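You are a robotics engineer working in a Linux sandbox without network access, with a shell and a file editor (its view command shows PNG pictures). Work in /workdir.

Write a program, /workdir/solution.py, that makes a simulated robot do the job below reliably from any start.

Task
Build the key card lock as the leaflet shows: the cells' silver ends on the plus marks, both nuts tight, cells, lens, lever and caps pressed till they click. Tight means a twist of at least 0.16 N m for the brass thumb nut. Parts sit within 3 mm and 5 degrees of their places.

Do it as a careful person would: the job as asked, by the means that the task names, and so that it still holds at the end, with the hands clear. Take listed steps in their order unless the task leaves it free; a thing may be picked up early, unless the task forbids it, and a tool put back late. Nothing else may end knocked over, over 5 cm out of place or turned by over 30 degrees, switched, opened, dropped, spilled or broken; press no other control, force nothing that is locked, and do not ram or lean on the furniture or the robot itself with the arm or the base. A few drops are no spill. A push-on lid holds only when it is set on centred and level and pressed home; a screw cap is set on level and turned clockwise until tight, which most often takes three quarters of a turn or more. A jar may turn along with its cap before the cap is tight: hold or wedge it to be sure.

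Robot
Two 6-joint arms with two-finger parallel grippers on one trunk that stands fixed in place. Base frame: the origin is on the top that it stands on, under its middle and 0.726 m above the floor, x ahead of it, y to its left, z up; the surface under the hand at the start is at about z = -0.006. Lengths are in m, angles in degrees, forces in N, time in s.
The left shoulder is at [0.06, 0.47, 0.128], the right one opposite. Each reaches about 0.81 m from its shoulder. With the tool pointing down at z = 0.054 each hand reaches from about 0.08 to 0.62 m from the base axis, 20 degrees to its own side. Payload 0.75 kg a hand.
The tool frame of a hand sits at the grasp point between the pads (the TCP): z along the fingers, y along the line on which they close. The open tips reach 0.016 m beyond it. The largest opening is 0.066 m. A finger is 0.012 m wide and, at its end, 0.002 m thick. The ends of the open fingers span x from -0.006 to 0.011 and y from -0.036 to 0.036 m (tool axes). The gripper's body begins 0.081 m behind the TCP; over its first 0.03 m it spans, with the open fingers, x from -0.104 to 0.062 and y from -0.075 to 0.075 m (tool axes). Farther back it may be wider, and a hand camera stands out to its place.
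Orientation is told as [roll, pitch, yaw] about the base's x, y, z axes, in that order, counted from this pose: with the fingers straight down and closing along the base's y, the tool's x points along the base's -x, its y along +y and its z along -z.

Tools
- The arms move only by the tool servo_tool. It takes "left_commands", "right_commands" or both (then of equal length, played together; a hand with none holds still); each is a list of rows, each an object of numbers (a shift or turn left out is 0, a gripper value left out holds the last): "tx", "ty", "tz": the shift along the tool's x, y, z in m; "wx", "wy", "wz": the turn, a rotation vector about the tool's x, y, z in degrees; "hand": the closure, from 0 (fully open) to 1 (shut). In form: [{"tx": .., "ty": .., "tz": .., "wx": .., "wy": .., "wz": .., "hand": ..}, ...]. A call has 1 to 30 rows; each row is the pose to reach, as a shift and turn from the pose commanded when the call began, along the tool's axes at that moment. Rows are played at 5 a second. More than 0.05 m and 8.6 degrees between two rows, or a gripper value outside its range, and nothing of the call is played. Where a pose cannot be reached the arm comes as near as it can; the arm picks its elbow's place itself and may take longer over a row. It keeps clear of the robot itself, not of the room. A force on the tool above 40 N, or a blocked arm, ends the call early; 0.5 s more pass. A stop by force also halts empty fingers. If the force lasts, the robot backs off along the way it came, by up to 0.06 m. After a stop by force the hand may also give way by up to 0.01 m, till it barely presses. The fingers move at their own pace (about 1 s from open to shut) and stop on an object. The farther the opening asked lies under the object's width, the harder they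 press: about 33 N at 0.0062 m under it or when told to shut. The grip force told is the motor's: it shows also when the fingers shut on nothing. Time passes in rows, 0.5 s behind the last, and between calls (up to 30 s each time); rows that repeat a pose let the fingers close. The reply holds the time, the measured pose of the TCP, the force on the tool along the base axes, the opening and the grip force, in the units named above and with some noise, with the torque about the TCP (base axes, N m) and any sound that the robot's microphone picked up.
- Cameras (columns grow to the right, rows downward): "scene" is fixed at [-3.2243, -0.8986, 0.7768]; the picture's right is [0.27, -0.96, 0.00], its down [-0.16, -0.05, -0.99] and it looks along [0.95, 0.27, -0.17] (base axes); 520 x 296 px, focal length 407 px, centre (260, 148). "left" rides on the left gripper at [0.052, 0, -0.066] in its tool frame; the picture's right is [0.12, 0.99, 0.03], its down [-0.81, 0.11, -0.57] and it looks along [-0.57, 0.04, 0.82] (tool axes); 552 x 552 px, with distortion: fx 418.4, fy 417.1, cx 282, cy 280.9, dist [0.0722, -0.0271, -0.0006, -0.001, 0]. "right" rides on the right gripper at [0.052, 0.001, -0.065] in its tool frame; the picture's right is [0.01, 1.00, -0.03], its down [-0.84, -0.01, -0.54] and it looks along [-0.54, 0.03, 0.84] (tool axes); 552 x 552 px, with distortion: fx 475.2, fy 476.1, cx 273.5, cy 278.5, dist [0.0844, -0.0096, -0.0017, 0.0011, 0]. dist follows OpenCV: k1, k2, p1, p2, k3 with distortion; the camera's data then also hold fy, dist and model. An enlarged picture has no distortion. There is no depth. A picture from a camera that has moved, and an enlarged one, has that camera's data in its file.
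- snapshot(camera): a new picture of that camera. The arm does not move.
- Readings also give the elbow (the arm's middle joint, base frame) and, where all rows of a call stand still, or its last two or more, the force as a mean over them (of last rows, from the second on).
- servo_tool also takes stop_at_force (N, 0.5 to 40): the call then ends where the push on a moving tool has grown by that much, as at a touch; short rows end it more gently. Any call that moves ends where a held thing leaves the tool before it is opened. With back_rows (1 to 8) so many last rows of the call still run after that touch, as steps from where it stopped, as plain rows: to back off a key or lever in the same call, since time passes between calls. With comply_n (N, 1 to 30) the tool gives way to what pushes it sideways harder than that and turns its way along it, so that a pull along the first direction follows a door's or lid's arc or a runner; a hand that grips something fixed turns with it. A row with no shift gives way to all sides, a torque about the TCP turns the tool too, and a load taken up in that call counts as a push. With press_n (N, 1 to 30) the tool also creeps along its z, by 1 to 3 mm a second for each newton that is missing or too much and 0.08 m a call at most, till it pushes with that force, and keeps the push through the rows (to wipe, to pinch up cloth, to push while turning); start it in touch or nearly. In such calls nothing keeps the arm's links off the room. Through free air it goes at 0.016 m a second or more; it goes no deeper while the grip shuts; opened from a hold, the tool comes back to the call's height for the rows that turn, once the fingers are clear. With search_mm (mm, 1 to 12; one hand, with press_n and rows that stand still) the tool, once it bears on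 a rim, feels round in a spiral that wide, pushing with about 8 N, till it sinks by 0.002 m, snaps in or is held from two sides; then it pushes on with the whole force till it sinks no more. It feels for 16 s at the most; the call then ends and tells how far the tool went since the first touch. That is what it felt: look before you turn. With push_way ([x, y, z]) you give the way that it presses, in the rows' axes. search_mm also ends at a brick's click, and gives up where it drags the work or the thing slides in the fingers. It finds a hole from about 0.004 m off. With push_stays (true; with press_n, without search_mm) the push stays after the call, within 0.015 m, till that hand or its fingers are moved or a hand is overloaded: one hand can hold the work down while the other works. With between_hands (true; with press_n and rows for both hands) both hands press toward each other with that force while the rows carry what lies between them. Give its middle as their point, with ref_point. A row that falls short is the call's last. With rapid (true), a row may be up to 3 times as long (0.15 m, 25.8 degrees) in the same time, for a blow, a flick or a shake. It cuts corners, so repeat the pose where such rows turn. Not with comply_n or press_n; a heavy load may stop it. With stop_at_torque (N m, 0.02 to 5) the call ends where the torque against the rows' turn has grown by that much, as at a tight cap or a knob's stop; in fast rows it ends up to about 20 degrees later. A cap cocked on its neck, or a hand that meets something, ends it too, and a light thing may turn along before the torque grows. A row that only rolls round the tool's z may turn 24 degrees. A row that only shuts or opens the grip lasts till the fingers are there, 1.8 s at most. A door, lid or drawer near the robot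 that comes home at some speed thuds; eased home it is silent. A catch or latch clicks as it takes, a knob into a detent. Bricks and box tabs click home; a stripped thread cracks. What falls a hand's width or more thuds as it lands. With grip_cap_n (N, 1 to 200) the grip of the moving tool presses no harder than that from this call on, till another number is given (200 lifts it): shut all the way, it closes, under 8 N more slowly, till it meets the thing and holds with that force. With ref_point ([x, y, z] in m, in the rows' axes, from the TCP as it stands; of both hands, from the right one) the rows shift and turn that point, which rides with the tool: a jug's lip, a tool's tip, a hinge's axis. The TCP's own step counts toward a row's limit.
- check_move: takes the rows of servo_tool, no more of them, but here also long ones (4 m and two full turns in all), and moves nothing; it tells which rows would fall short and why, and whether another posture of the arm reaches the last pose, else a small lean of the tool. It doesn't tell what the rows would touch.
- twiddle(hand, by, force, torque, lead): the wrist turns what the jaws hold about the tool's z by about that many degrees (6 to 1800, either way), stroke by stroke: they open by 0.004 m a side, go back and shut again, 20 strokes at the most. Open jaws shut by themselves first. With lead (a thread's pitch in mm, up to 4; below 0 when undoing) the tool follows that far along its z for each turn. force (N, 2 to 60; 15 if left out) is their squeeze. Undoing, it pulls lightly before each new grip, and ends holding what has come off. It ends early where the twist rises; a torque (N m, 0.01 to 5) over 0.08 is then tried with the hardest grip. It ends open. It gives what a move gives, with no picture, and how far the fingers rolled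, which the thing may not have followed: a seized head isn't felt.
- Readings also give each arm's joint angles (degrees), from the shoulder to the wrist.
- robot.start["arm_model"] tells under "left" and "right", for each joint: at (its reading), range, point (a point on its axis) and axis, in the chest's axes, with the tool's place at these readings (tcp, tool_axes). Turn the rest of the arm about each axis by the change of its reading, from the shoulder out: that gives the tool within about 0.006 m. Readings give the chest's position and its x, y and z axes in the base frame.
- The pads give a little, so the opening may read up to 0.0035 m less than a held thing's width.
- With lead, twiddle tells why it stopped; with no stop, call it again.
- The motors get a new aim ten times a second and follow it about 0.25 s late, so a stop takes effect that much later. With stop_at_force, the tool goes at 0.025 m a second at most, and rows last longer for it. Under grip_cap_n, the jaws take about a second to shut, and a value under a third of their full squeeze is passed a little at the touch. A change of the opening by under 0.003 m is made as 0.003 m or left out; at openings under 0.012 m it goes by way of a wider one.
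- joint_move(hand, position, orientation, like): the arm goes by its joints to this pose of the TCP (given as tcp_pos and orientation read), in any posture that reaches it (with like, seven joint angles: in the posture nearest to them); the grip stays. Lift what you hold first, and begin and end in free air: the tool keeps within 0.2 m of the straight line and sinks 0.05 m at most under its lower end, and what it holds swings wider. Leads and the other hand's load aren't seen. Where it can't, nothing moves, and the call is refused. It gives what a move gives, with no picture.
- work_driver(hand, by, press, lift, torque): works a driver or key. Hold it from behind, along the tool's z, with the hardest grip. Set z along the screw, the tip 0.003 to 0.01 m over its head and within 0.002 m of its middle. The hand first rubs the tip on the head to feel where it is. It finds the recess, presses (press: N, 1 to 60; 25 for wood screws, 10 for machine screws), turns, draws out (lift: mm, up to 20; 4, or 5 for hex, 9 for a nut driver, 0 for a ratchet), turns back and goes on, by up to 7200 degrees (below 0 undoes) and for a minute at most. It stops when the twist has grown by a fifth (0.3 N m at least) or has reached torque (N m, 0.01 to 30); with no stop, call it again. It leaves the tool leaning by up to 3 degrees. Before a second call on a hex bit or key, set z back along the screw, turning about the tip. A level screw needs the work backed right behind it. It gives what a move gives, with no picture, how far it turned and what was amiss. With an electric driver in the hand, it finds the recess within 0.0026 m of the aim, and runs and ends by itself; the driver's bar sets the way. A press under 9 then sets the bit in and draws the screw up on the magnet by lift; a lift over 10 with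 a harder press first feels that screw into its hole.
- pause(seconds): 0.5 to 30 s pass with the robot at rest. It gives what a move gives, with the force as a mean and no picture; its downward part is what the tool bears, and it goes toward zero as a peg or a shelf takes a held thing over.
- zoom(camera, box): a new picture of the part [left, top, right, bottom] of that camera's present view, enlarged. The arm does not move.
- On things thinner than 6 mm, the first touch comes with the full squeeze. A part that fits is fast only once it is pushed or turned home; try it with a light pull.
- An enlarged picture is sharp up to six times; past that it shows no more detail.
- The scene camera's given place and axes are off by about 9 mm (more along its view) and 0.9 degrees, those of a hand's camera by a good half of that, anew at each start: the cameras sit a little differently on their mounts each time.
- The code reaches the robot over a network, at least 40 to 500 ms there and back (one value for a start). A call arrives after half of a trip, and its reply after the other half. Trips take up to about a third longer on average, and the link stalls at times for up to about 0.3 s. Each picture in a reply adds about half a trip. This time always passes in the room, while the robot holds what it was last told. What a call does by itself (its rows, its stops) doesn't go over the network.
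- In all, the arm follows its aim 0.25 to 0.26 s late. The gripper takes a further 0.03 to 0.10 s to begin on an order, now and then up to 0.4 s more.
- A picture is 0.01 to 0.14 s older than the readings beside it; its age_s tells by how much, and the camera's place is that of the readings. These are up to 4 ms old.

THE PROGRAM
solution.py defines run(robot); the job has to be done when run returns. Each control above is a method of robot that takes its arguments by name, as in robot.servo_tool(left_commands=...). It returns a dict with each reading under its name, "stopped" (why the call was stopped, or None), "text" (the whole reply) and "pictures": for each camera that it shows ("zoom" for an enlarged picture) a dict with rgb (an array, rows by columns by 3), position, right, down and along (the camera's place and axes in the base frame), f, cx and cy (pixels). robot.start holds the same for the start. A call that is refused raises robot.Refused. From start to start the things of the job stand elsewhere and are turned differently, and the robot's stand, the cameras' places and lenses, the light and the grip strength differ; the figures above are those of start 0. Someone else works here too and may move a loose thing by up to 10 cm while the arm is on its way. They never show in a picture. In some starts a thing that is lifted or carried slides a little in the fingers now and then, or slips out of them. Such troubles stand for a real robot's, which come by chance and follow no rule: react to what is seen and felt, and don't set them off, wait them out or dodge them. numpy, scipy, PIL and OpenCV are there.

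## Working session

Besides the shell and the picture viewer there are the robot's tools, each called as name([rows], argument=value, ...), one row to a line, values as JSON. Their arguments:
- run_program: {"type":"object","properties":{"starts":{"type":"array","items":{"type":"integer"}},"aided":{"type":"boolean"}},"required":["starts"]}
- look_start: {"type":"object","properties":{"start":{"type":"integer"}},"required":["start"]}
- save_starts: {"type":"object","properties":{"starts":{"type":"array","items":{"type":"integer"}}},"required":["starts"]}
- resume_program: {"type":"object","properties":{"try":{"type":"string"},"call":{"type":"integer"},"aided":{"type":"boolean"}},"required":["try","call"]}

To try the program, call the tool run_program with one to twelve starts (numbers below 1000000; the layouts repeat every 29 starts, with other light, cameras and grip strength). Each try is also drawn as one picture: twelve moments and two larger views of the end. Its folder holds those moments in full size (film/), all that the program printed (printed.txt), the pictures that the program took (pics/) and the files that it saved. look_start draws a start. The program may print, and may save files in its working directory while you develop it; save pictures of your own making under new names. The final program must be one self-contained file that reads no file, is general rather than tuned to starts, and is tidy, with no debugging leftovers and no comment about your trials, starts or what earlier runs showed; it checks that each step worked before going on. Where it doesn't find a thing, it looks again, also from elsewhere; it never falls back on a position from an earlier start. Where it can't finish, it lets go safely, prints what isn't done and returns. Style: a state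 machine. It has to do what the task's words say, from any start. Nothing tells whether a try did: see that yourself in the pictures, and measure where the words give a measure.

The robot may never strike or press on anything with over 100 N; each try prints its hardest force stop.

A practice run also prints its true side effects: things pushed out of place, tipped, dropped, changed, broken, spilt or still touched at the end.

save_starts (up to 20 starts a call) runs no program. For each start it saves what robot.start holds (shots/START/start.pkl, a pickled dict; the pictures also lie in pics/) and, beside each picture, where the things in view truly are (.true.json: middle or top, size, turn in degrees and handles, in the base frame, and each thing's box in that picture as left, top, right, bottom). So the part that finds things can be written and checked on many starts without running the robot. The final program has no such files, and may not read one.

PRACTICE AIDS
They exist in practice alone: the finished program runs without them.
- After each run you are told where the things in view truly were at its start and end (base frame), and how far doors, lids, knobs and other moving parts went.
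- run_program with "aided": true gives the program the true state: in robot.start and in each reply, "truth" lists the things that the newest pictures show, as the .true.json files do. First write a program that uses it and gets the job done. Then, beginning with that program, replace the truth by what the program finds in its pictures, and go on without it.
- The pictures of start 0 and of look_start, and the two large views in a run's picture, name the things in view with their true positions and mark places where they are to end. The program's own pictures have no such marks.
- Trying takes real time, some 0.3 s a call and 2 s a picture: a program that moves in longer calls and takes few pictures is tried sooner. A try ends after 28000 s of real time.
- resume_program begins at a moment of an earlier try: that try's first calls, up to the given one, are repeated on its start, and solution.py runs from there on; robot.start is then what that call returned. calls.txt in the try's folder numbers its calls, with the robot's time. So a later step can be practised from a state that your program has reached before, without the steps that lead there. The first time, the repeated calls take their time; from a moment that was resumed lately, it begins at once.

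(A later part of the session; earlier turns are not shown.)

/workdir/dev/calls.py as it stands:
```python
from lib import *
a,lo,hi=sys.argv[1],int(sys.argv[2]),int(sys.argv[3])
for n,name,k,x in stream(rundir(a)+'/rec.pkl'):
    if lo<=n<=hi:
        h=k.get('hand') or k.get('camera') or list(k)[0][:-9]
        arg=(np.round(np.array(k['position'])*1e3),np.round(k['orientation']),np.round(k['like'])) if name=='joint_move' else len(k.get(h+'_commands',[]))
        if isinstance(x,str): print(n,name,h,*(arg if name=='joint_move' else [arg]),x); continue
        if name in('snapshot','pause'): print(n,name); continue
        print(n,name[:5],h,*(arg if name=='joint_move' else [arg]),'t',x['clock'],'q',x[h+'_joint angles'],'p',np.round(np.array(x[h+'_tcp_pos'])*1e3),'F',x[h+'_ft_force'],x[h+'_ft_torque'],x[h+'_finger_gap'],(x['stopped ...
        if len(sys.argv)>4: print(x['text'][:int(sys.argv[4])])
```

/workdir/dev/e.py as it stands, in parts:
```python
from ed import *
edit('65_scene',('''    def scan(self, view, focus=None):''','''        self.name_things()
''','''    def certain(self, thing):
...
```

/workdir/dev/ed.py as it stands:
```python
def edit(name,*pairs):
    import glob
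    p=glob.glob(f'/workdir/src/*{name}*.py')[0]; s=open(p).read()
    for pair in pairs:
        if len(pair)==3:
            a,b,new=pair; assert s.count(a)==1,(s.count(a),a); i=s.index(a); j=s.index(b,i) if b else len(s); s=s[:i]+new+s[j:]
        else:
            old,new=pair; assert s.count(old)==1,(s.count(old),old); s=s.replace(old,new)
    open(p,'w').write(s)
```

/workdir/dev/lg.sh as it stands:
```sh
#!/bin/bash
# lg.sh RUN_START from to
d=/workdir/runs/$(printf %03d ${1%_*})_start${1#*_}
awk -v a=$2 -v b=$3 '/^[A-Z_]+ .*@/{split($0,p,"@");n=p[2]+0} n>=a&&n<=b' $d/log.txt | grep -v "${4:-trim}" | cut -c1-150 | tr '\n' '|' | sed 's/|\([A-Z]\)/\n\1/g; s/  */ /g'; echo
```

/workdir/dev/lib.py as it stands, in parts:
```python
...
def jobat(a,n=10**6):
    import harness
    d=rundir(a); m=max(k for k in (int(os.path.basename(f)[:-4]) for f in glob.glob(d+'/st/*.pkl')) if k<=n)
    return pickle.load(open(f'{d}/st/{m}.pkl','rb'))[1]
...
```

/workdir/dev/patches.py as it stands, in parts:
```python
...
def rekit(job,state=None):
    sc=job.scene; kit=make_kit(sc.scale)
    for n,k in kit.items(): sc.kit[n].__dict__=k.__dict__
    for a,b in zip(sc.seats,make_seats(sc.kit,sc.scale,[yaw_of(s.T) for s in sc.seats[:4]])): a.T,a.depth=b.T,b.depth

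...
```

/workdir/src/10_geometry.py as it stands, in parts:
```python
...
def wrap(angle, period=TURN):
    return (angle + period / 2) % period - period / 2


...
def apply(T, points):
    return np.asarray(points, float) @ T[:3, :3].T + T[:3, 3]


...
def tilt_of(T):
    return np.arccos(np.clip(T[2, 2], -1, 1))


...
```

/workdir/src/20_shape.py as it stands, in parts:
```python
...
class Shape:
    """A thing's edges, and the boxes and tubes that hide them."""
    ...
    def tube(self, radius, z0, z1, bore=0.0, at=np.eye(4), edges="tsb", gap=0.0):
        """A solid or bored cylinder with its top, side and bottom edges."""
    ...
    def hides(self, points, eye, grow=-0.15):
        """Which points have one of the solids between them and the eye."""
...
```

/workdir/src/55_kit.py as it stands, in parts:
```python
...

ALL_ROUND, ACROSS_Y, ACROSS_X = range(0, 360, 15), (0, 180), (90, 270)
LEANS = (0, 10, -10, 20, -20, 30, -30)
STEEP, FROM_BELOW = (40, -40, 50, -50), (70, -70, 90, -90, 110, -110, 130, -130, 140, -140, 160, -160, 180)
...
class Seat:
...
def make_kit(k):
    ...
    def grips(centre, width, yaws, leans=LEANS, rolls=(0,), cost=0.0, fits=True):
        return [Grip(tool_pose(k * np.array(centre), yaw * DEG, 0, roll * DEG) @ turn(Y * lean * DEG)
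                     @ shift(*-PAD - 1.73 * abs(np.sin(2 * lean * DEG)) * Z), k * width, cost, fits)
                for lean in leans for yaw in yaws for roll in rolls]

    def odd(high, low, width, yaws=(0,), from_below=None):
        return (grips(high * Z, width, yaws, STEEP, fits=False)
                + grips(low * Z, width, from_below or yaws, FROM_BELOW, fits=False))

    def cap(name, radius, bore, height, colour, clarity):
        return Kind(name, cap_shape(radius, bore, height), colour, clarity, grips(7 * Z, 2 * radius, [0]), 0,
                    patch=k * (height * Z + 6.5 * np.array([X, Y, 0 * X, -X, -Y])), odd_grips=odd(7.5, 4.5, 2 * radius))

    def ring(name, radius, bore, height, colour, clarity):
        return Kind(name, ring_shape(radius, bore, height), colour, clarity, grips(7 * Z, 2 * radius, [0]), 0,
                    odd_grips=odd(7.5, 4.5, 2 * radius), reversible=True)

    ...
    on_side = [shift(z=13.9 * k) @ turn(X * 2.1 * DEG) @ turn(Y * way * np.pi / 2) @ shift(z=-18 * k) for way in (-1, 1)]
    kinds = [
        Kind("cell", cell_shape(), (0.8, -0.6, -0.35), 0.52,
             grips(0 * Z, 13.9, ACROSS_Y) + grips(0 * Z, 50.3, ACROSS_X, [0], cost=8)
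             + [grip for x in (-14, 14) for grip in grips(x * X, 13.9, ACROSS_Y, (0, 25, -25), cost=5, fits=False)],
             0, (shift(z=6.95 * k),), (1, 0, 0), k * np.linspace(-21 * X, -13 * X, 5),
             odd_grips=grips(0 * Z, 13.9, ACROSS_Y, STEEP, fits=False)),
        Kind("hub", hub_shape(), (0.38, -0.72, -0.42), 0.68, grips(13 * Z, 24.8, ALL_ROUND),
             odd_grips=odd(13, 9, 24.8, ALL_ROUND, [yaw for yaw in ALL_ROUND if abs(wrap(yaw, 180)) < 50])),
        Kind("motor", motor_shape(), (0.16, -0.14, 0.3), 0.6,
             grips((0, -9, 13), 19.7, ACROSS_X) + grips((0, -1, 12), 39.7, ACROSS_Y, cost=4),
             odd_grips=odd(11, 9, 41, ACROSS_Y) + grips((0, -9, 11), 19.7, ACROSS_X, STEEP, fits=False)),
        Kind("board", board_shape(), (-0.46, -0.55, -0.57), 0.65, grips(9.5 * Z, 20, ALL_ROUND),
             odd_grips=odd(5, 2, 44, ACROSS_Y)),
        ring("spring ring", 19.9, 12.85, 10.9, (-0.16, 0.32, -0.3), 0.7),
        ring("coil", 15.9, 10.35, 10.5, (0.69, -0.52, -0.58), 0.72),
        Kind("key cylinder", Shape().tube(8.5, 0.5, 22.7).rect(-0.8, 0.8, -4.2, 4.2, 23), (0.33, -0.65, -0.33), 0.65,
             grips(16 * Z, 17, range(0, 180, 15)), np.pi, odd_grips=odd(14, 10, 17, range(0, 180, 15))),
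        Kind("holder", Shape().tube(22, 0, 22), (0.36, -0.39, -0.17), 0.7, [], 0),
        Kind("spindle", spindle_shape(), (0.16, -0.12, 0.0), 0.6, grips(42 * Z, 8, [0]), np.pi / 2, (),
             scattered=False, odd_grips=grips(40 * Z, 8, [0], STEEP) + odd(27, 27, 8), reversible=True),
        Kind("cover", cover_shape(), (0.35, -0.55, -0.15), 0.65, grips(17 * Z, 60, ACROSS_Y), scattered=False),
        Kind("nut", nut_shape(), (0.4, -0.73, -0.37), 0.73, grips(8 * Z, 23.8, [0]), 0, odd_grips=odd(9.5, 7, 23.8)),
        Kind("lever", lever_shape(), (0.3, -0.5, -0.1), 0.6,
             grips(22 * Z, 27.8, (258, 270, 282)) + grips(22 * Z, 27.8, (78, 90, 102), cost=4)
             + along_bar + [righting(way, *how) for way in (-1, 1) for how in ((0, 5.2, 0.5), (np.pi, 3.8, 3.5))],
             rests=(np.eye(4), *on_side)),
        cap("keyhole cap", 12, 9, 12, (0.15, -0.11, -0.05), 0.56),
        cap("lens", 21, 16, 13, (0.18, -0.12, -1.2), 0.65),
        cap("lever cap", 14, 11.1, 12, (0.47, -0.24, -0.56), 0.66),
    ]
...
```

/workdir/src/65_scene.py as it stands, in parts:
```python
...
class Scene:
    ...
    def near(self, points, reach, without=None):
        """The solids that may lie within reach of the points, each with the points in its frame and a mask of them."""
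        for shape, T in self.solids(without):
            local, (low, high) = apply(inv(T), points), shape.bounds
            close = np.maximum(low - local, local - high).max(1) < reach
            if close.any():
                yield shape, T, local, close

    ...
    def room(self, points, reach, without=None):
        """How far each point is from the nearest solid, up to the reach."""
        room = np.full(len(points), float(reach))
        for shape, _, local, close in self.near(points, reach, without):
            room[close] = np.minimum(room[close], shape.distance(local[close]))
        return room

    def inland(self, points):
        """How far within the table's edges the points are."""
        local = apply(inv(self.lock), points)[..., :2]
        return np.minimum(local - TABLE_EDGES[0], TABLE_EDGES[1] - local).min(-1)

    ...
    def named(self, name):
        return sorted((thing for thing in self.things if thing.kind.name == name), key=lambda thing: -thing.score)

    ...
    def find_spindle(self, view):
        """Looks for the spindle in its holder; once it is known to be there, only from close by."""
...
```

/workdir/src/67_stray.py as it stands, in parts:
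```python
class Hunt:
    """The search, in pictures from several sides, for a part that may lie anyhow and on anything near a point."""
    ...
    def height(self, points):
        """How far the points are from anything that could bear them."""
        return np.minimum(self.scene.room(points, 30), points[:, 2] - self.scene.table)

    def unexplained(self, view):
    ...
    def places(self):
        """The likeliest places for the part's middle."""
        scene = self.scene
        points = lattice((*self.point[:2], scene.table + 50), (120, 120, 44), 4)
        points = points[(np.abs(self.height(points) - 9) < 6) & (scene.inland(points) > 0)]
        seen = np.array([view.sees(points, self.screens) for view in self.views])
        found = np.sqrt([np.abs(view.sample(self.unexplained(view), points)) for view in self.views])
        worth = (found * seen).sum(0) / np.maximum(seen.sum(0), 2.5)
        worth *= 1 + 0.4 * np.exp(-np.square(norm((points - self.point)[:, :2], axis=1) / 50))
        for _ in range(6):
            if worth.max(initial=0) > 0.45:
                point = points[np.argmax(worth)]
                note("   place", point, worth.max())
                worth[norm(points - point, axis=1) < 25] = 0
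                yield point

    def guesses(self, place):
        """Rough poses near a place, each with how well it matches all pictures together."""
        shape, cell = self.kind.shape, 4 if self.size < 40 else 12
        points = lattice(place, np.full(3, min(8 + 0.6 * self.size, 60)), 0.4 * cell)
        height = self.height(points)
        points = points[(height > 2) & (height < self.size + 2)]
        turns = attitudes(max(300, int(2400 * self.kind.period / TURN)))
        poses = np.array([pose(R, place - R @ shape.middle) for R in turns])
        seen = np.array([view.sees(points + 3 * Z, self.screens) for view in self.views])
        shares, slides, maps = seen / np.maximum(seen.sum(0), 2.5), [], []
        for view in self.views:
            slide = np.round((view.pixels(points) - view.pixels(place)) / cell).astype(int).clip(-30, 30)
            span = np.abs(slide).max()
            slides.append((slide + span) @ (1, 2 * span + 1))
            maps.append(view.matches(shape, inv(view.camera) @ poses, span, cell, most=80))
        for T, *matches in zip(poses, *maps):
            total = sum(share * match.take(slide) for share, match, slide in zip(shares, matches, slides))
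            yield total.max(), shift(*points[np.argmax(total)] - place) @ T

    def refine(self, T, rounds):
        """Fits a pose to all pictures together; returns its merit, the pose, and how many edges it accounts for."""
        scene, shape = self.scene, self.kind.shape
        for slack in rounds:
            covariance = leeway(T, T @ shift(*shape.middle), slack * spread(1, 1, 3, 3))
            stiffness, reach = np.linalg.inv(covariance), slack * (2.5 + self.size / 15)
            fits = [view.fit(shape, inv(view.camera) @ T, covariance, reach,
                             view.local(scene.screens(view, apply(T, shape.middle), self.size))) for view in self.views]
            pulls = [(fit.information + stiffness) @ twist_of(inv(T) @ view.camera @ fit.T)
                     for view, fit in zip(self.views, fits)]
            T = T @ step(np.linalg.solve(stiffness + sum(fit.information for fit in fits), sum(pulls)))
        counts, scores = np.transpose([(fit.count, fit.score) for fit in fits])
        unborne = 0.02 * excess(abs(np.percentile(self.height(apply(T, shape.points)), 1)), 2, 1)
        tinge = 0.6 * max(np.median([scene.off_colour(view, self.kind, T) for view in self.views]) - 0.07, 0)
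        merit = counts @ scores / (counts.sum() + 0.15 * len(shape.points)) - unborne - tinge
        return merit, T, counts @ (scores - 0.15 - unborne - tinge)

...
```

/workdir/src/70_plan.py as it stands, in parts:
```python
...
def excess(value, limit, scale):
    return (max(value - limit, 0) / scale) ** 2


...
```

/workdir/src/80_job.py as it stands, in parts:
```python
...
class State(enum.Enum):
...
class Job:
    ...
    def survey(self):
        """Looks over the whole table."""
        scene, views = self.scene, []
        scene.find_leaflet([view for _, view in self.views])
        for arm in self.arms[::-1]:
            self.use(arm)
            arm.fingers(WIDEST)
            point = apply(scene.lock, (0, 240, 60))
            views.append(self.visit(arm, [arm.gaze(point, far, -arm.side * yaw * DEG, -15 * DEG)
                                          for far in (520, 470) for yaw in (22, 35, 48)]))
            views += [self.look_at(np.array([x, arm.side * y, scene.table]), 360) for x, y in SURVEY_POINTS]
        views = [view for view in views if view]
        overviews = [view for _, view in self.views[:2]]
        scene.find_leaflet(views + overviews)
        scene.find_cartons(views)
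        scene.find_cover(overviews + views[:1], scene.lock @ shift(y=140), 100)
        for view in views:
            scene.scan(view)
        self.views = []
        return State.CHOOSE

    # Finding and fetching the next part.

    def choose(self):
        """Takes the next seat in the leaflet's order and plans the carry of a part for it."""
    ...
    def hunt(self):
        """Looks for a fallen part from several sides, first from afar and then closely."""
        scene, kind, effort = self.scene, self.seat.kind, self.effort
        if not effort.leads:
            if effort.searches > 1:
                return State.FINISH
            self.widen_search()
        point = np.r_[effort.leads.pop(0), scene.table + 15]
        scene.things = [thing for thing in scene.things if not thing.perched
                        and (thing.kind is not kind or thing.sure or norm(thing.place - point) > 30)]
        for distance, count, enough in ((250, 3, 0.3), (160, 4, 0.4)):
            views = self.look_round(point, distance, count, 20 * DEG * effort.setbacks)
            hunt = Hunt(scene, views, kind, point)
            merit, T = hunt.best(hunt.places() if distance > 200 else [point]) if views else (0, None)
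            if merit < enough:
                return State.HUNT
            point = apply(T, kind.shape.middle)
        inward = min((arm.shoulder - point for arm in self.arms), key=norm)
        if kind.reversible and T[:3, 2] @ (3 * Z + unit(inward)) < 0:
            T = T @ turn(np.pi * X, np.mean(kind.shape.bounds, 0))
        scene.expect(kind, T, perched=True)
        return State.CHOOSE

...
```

View /workdir/view/a.png

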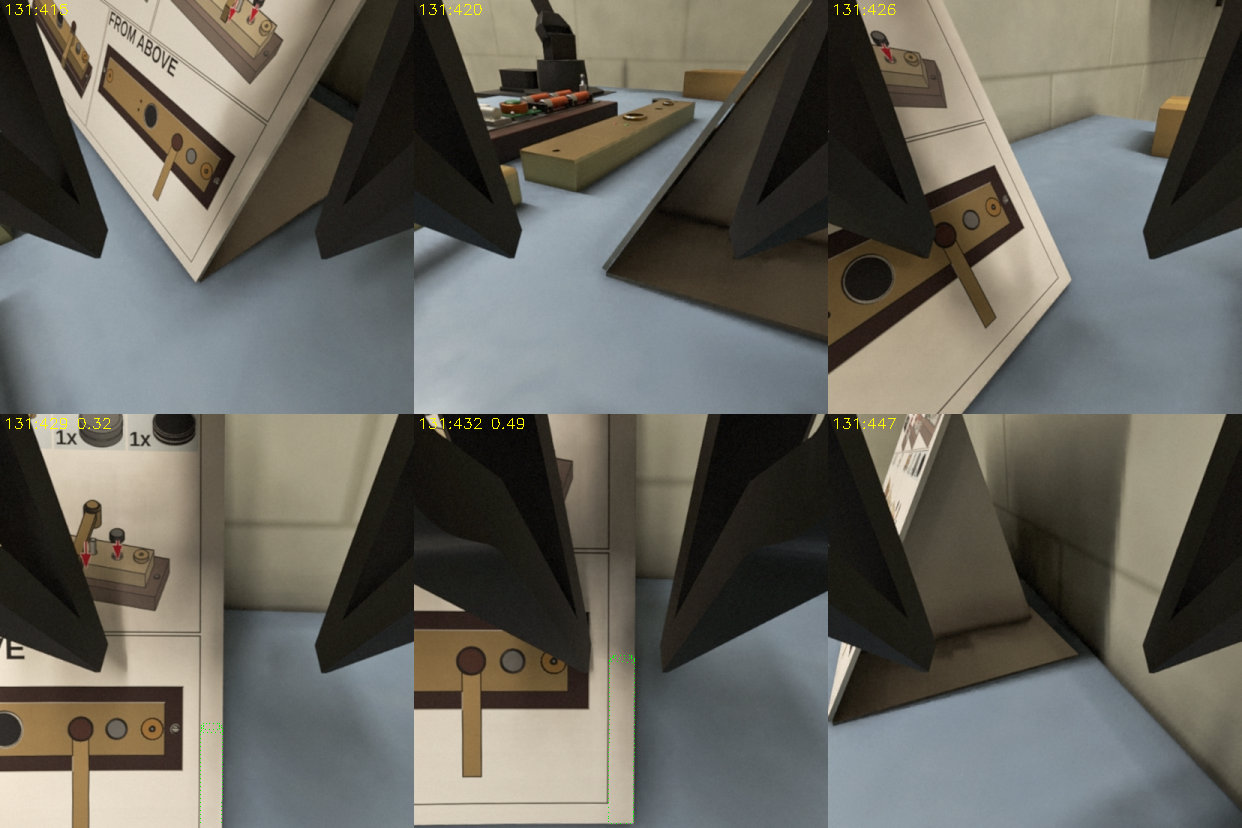

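```bash
cd /workdir/dev; ./lg.sh 39_135 432 500 "trim\|route\|off" | cut -c1-420; python calls.py 39_135 433 436 0 | grep -v '^$'; python show.py 39_135 439 441 443 446 448 450 z=0.75 c=3; sed -n '/def leaflet_shape/,/^def [a-k,m-r,t-v]/p' ../src/45_parts.py
```

```text
CARRY key cylinder @432 t=853
SETBACK the right arm stopped: stopped in row 24 (right hand): the held thing left the tool; the commanded pose is now the measured one
RECOVER key cylinder @433 t=860
CHOOSE key cylinder @436 t=864| plan key cylinder none
HUNT key cylinder @436 t=864| # 439| # 441| # 443| place [481.31 -210.9 8.93] 1.18| place [561.31 -234.9 52.93] 1.15| place [573.31 -158.9 84.93] 1.11| place [553.31 -206.9 48.93] 1.07| place [485.31 -246.9 36.93] 1.02| place [561.31 -170.9 56.93] 0.89| hunted 0.48 96.31 [476.13 -185.85 7.29]| # 445| # 447| # 450| hunted 0.53 89.44 [476.05 -187.26 5.84]
CHOOSE key cylinder @450 t=904| plan key cylinder none
HUNT key cylinder @450 t=904| # 452| # 454| place [684.61 -269.45 56.93] 0.82| place [576.61 -281.45 60.93] 0.64| place [700.61 -261.45 36.93] 0.61| place [540.61 -265.45 8.93] 0.59| place [700.61 -269.45 76.93] 0.53| place [488.61 -209.45 8.93] 0.52| hunted 0.50 63.17 [482.95 -215.64 7.62]| # 456| # 459| # 462| hunted 0.29 130.86 [483.93 -222.11 20.55]
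HUNT key cylinder @462 t=951| # 464| # 466| place [565.31 -234.9 56.93] 1.14| place [585.31 -246.9 88.93] 0.86| place [557.31 -210.9 44.93] 0.83| place [541.31 -206.9 20.93] 0.64| place [541.31 -254.9 12.93] 0.62| place [577.31 -174.9 84.93] 0.62| hunted 0.28 108.16 [556.72 -221.38 72.69]
HUNT key cylinder @466 t=961| # 468| # 470| place [573.31 -112.33 84.93] 1.50| place [549.31 -76.33 48.93] 1.50| place [553.31 -112.33 52.93] 1.41| place [545.31 -52.33 56.93] 1.31| place [569.31 -148.33 88.93] 1.31| place [533.31 -80.33 28.93] 1.08| hunted 0.34 34.73 [546.78 -117.49 47.87]| # 474| # 476| hunted 0.30 35.78 [549.14 -117.68 52.97]
HUNT key cylinder @476 t=997| # 478| # 480| # 482| place [417.31 -76.33 40.93] 0.60| place [337.31 -204.33 36.93] 0.52| place [345.31 -56.33 36.93] 0.49| hunted 0.26 136.62 [352.5 -206.48 48.24]
HUNT key cylinder @482 t=1009| # 484| # 486| # 488| place [337.31 -250.9 36.93] 0.74| place [337.31 -202.9 36.93] 0.62| place [301.31 -254.9 40.93] 0.59| place [317.31 -258.9 60.93] 0.57| place [325.31 -282.9 32.93] 0.55| place [309.31 -202.9 36.93] 0.53| hunted 0.30 95.69 [338.49 -239.34 37.19]| # 490| # 492| # 495| hunted 0.21 56.02 [331.07 -225.17 44.94]
HUNT key cylinder @495 t=1061| # 497| # 499| # 501| place [289.31 -385.46 24.93] 0.96| place [377.31 -285.46 4.93] 0.71| place [301.31 -413.46 28.93] 0.62| place [477.31 -253.46 8.93] 0.62| place [441.31 -353.46 12.93] 0.60| place [325.31 -381.46 4.93] 0.60| hunted 0.28 86.79 [297.83 -404.78 30.99]|
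433 servo right 30 t 859.5 q [28.4, 25.2, 0.0, 78.5, 3.9, 77.1, 79.7] p [ 467. -235.  104.] F [-0.1, -0.3, 0.6] [-0.04, 0.04, 0.0] 0.0 stopped in row 24 (right hand): the held thing left the tool 
434 servo right 3 t 861.1 q [28.4, 25.2, 0.0, 78.5, 3.9, 77.1, 79.7] p [ 467. -235.  104.] F [0.5, 1.0, 0.4] [-0.03, 0.07, -0.01] 0.0  
435 servo right 3 t 862.8 q [28.4, 25.2, 0.0, 78.5, 3.9, 77.1, 79.7] p [ 467. -235.  104.] F [0.8, 0.7, 0.9] [-0.03, 0.02, -0.01] 0.01  
436 servo right 4 t 864.5 q [28.4, 24.0, 0.0, 74.6, 3.9, 82.1, 80.3] p [ 468. -234.  134.] F [-0.8, -0.3, -2.3] [0.02, -0.06, 0.05] 0.01  
def leaflet_shape():
    """The leaning leaflet with its panels' borders; its frame lies on the middle of its foot."""
    face = Shape(6.0).box(-207, 207, -3, 300, -4, 0, "").rect(-203, 203, 0, 296, 0)
    for y in (8, 92, 176, 260):
        face.line((-194, y, 0), (194, y, 0))
    for x, y0, y1 in ((-97, 8, 260), (0, 92, 260), (97, 92, 260), (49, 8, 92)):
        face.line((x, y0, 0), (x, y1, 0))
    for y, depth in ((110, 160), (200, 90), (260, 40)):
        face.box(-203, 203, 0, y, -depth, -4, "")
    return Shape().join(face, turn(X * 60 * DEG))


def stand_shape():
    """The robot's own feet and camera pole, in the base frame."""
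    s = Shape().tube(52, -15, 72, edges="").tube(26, 0, 700, at=turn(-Y * 7 * DEG), edges="")
    for y in (-470, 470):
        s.tube(92, -15, 14, at=shift(60, y), edges="").tube(72, 0, 95, at=shift(60, y), edges="")
        s.box(-150, 60, y - 75, y + 75, -15, 70, "")
    return s


def walls_shape():
    """The walls behind the table and to its left, in the lock's frame."""
    return Shape().box(-1200, 1200, 452, 900, -200, 900, "").box(-1200, -770, -900, 900, -200, 900, "")
```

View /workdir/view/a.png

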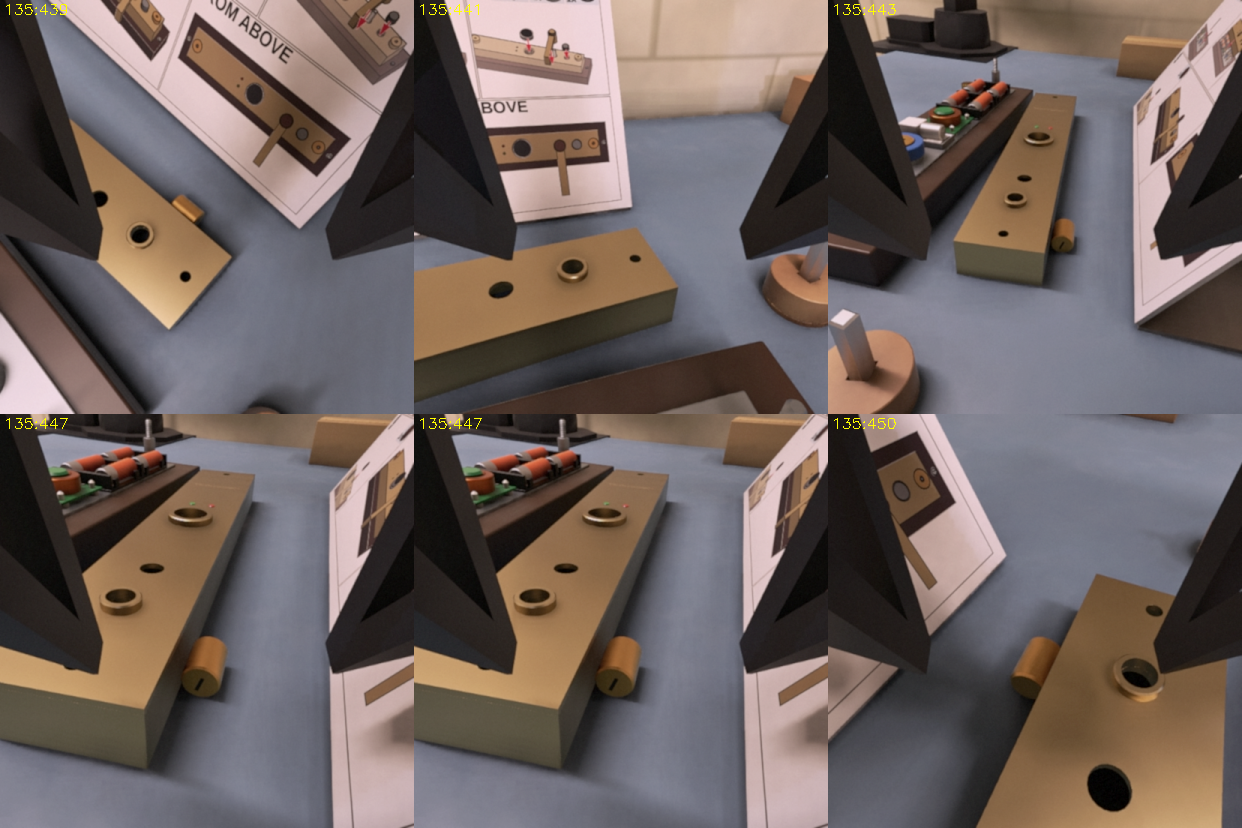

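```bash
cd /workdir/dev; cat > t_tmp.py <<'E'
from ed import edit
edit('55_kit',('''    def cap(name''','''    def endwise(height, yaws=(0,), aside=0.0):
        """Grips on the two ends of a part that lies on its side."""
        return [grip for yaw in yaws for roll in (90, -90) for x in (-3, 0, 3)
                for grip in grips(rot(Z * yaw * DEG) @ (x, -aside * np.sign(roll), height / 2), height, [yaw], [0], [roll],
                                  4 + abs(x), False)]

    def cap(name'''),
('''odd_grips=odd(7.5, 4.5, 2 * radius))''','''
                    odd_grips=odd(7.5, 4.5, 2 * radius) + endwise(height, aside=bore))'''),
('''odd_grips=odd(7.5, 4.5, 2 * radius), reversible''','''odd_grips=odd(7.5, 4.5, 2 * radius) + endwise(height, aside=bore + 1), reversible'''),
('''if abs(wrap(yaw, 180)) < 50])),''','''if abs(wrap(yaw, 180)) < 50])
             + endwise(17.8, ALL_ROUND, 6)),'''),
('''np.pi, odd_grips=odd(14, 10, 17, range(0, 180, 15))),''','''np.pi,
             odd_grips=odd(14, 10, 17, HALF_ROUND) + endwise(22.7, HALF_ROUND, 1)),'''),
('''grips(16 * Z, 17, range(0, 180, 15))''','''grips(16 * Z, 17, HALF_ROUND)'''),
('''ALL_ROUND, ACROSS_Y, ACROSS_X = range(0, 360, 15), ''','''ALL_ROUND, HALF_ROUND, ACROSS_Y, ACROSS_X = range(0, 360, 15), range(0, 180, 15), '''),
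('''             scattered=False, odd_grips=grips(40 * Z, 8, [0], STEEP) + odd(27, 27, 8), reversible=True),''',
'''             odd_grips=grips(40 * Z, 8, [0], STEEP) + odd(27, 27, 8) + endwise(54, range(0, 90, 15), 3),
             scattered=False, reversible=True),'''),
(''' 0, odd_grips=odd(9.5, 7, 23.8)),''',''' 0,
             odd_grips=odd(9.5, 7, 23.8) + endwise(14, aside=5)),'''),
('''Shape().tube(22, 0, 22)''','''Shape().tube(22, 0, 22, 6.5).tube(7, 0, 4, edges="")'''))
s=open('../src/55_kit.py').read().replace(', \n',',\n'); open('../src/55_kit.py','w').write(s)
edit('65_scene',('''        """How far the points are from anything that could bear them."""
        return np.minimum(self.scene.room(points, 30), points[:, 2] - self.scene.table)
''','''        """How far the points are from the table and from everything on it."""
        return np.minimum(self.scene.room(points, 30), points[:, 2] - self.scene.table)

    def borne(self, points, reach):
        """Which points have something within reach below them on which a part could stay."""
        borne = points[:, 2] - reach < self.scene.table
        for shape, T, local, close in self.scene.near(points, reach):
            if shape is not self.scene.fixtures[-1][0]:
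                borne[close] |= shape.hides(local[close], local[close] - reach * T[2, :3], grow=1.0)
        return borne
'''),
('''        points = points[(np.abs(self.height(points) - 9) < 6) & (scene.inland(points) > 0)]
''','''        points = points[self.borne(points, 15) & (scene.inland(points) > 0)]
        points = points[self.height(points) > 3]
'''),
('''        height = self.height(points)
        points = points[(height > 2) & (height < self.size + 2)]
''','''        points = np.vstack([place, points[(self.height(points) > 2) & self.borne(points, self.size + 12)]])
'''),
('''        unborne = 0.02 * excess(abs(np.percentile(self.height(apply(T, shape.points)), 1)), 2, 1)
''','''        points = apply(T, shape.points)
        unborne = 0.02 * excess(abs(np.percentile(self.height(points), 1)), 2, 1) + 0.2 * ~self.borne(points, 6).any()
'''))
edit('80_job',('''            hunt = Hunt(scene, views, kind, point)
''','''            for view in views:
                scene.find_spindle(view)
            if not kind.scattered and scene.named(kind.name):
                effort.fallen = False
                return State.CHOOSE
            hunt = Hunt(scene, views, kind, point)
'''))
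E
python t_tmp.py; cat > t_plan.py <<'E'
from lib import *
import lib,harness,patches
for x in sys.argv[1:]:
    a,n=x.split(':'); job=jobat(a,int(n)); patches.rekit(job); t=time.time(); st=job.choose(); m=job.move
    print(x,st.name,m.arm and (m.arm.name,round(m.cost),round(m.source.cost),round(m.target.cost),round(m.grip.width),'lean',round(180-tilt_of(m.source.T@m.grip.T)/DEG),m.target.T[:3,3].round()),round(time.time()-t))
E
python t_plan.py 39_135:450 35_120:246 35_120:298; sed -n '/def nut_shape/,/^$/p;/def cap_shape/,/^$/p' ../src/45_parts.py
```

```text
39_135:450 HUNT None 25
35_120:246 INSPECT ('right', 128, 42, 3, 23, 'lean', 20, array([110., 100.,  15.])) 62
35_120:298 INSPECT ('right', 129, 46, 0, 23, 'lean', 1, array([110., 100.,  15.])) 58
def cap_shape(radius, bore, top):
    s = Shape().tube(radius, 0.4, top - 1.5, bore + 0.5).tube(radius - 1.5, 5.8, top, edges="t")
    return s.circle(radius, 5.8).circle(bore + 0.5, 0).circle(bore, 5.8)

def nut_shape():
    return Shape().tube(11.8, 5, 14).tube(7, 0.4, 5).circle(3.15, 14).circle(3.15, 0.4)
Traceback (most recent call last):
  File "/workdir/dev/t_tmp.py", line 25, in <module>
    edit('65_scene',('''        """How far the points are from anything that could bear them."""
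    ~~~~^^^^^^^^^^^^^^^^^^^^^^^^^^^^^^^^^^^^^^^^^^^^^^^^^^^^^^^^^^^^^^^^^^^^^^^^^^^^^^^^^^^^^^^^
  File "/workdir/dev/ed.py", line 8, in edit
    old,new=pair; assert s.count(old)==1,(s.count(old),old); s=s.replace(old,new)
                         ^^^^^^^^^^^^^^^
AssertionError: (0, '        """How far the points are from anything that could bear them."""\n        return np.minimum(self.scene.room(points, 30), points[:, 2] - self.scene.table)\n')
```

```bash
cd /workdir/dev; cat t_tmp.py; cat ed.py; wc -l ../src/*
```

```text
from ed import edit
edit('55_kit',('''    def cap(name''','''    def endwise(height, yaws=(0,), aside=0.0):
        """Grips on the two ends of a part that lies on its side."""
        return [grip for yaw in yaws for roll in (90, -90) for x in (-3, 0, 3)
                for grip in grips(rot(Z * yaw * DEG) @ (x, -aside * np.sign(roll), height / 2), height, [yaw], [0], [roll],
                                  4 + abs(x), False)]

    def cap(name'''),
('''odd_grips=odd(7.5, 4.5, 2 * radius))''','''
                    odd_grips=odd(7.5, 4.5, 2 * radius) + endwise(height, aside=bore))'''),
('''odd_grips=odd(7.5, 4.5, 2 * radius), reversible''','''odd_grips=odd(7.5, 4.5, 2 * radius) + endwise(height, aside=bore + 1), reversible'''),
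('''if abs(wrap(yaw, 180)) < 50])),''','''if abs(wrap(yaw, 180)) < 50])
             + endwise(17.8, ALL_ROUND, 6)),'''),
('''np.pi, odd_grips=odd(14, 10, 17, range(0, 180, 15))),''','''np.pi,
             odd_grips=odd(14, 10, 17, HALF_ROUND) + endwise(22.7, HALF_ROUND, 1)),'''),
('''grips(16 * Z, 17, range(0, 180, 15))''','''grips(16 * Z, 17, HALF_ROUND)'''),
('''ALL_ROUND, ACROSS_Y, ACROSS_X = range(0, 360, 15), ''','''ALL_ROUND, HALF_ROUND, ACROSS_Y, ACROSS_X = range(0, 360, 15), range(0, 180, 15), '''),
('''             scattered=False, odd_grips=grips(40 * Z, 8, [0], STEEP) + odd(27, 27, 8), reversible=True),''',
'''             odd_grips=grips(40 * Z, 8, [0], STEEP) + odd(27, 27, 8) + endwise(54, range(0, 90, 15), 3),
             scattered=False, reversible=True),'''),
(''' 0, odd_grips=odd(9.5, 7, 23.8)),''',''' 0,
             odd_grips=odd(9.5, 7, 23.8) + endwise(14, aside=5)),'''),
('''Shape().tube(22, 0, 22)''','''Shape().tube(22, 0, 22, 6.5).tube(7, 0, 4, edges="")'''))
s=open('../src/55_kit.py').read().replace(', \n',',\n'); open('../src/55_kit.py','w').write(s)
edit('65_scene',('''        """How far the points are from anything that could bear them."""
        return np.minimum(self.scene.room(points, 30), points[:, 2] - self.scene.table)
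''','''        """How far the points are from the table and from everything on it."""
        return np.minimum(self.scene.room(points, 30), points[:, 2] - self.scene.table)

    def borne(self, points, reach):
        """Which points have something within reach below them on which a part could stay."""
        borne = points[:, 2] - reach < self.scene.table
        for shape, T, local, close in self.scene.near(points, reach):
            if shape is not self.scene.fixtures[-1][0]:
                borne[close] |= shape.hides(local[close], local[close] - reach * T[2, :3], grow=1.0)
        return borne
'''),
('''        points = points[(np.abs(self.height(points) - 9) < 6) & (scene.inland(points) > 0)]
''','''        points = points[self.borne(points, 15) & (scene.inland(points) > 0)]
        points = points[self.height(points) > 3]
'''),
('''        height = self.height(points)
        points = points[(height > 2) & (height < self.size + 2)]
''','''        points = np.vstack([place, points[(self.height(points) > 2) & self.borne(points, self.size + 12)]])
'''),
('''        unborne = 0.02 * excess(abs(np.percentile(self.height(apply(T, shape.points)), 1)), 2, 1)
''','''        points = apply(T, shape.points)
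        unborne = 0.02 * excess(abs(np.percentile(self.height(points), 1)), 2, 1) + 0.2 * ~self.borne(points, 6).any()
'''))
edit('80_job',('''            hunt = Hunt(scene, views, kind, point)
''','''            for view in views:
                scene.find_spindle(view)
            if not kind.scattered and scene.named(kind.name):
                effort.fallen = False
                return State.CHOOSE
            hunt = Hunt(scene, views, kind, point)
'''))
def edit(name,*pairs):
    import glob
    p=glob.glob(f'/workdir/src/*{name}*.py')[0]; s=open(p).read()
    for pair in pairs:
        if len(pair)==3:
            a,b,new=pair; assert s.count(a)==1,(s.count(a),a); i=s.index(a); j=s.index(b,i) if b else len(s); s=s[:i]+new+s[j:]
        else:
            old,new=pair; assert s.count(old)==1,(s.count(old),old); s=s.replace(old,new)
    open(p,'w').write(s)
    12 ../src/00_head.py
   102 ../src/10_geometry.py
   143 ../src/20_shape.py
   234 ../src/30_view.py
    60 ../src/40_lock.py
    88 ../src/45_parts.py
   400 ../src/50_arm.py
   165 ../src/55_kit.py
    72 ../src/60_calibration.py
   326 ../src/65_scene.py
    89 ../src/67_stray.py
   227 ../src/70_plan.py
   714 ../src/80_job.py
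  2632 total
```

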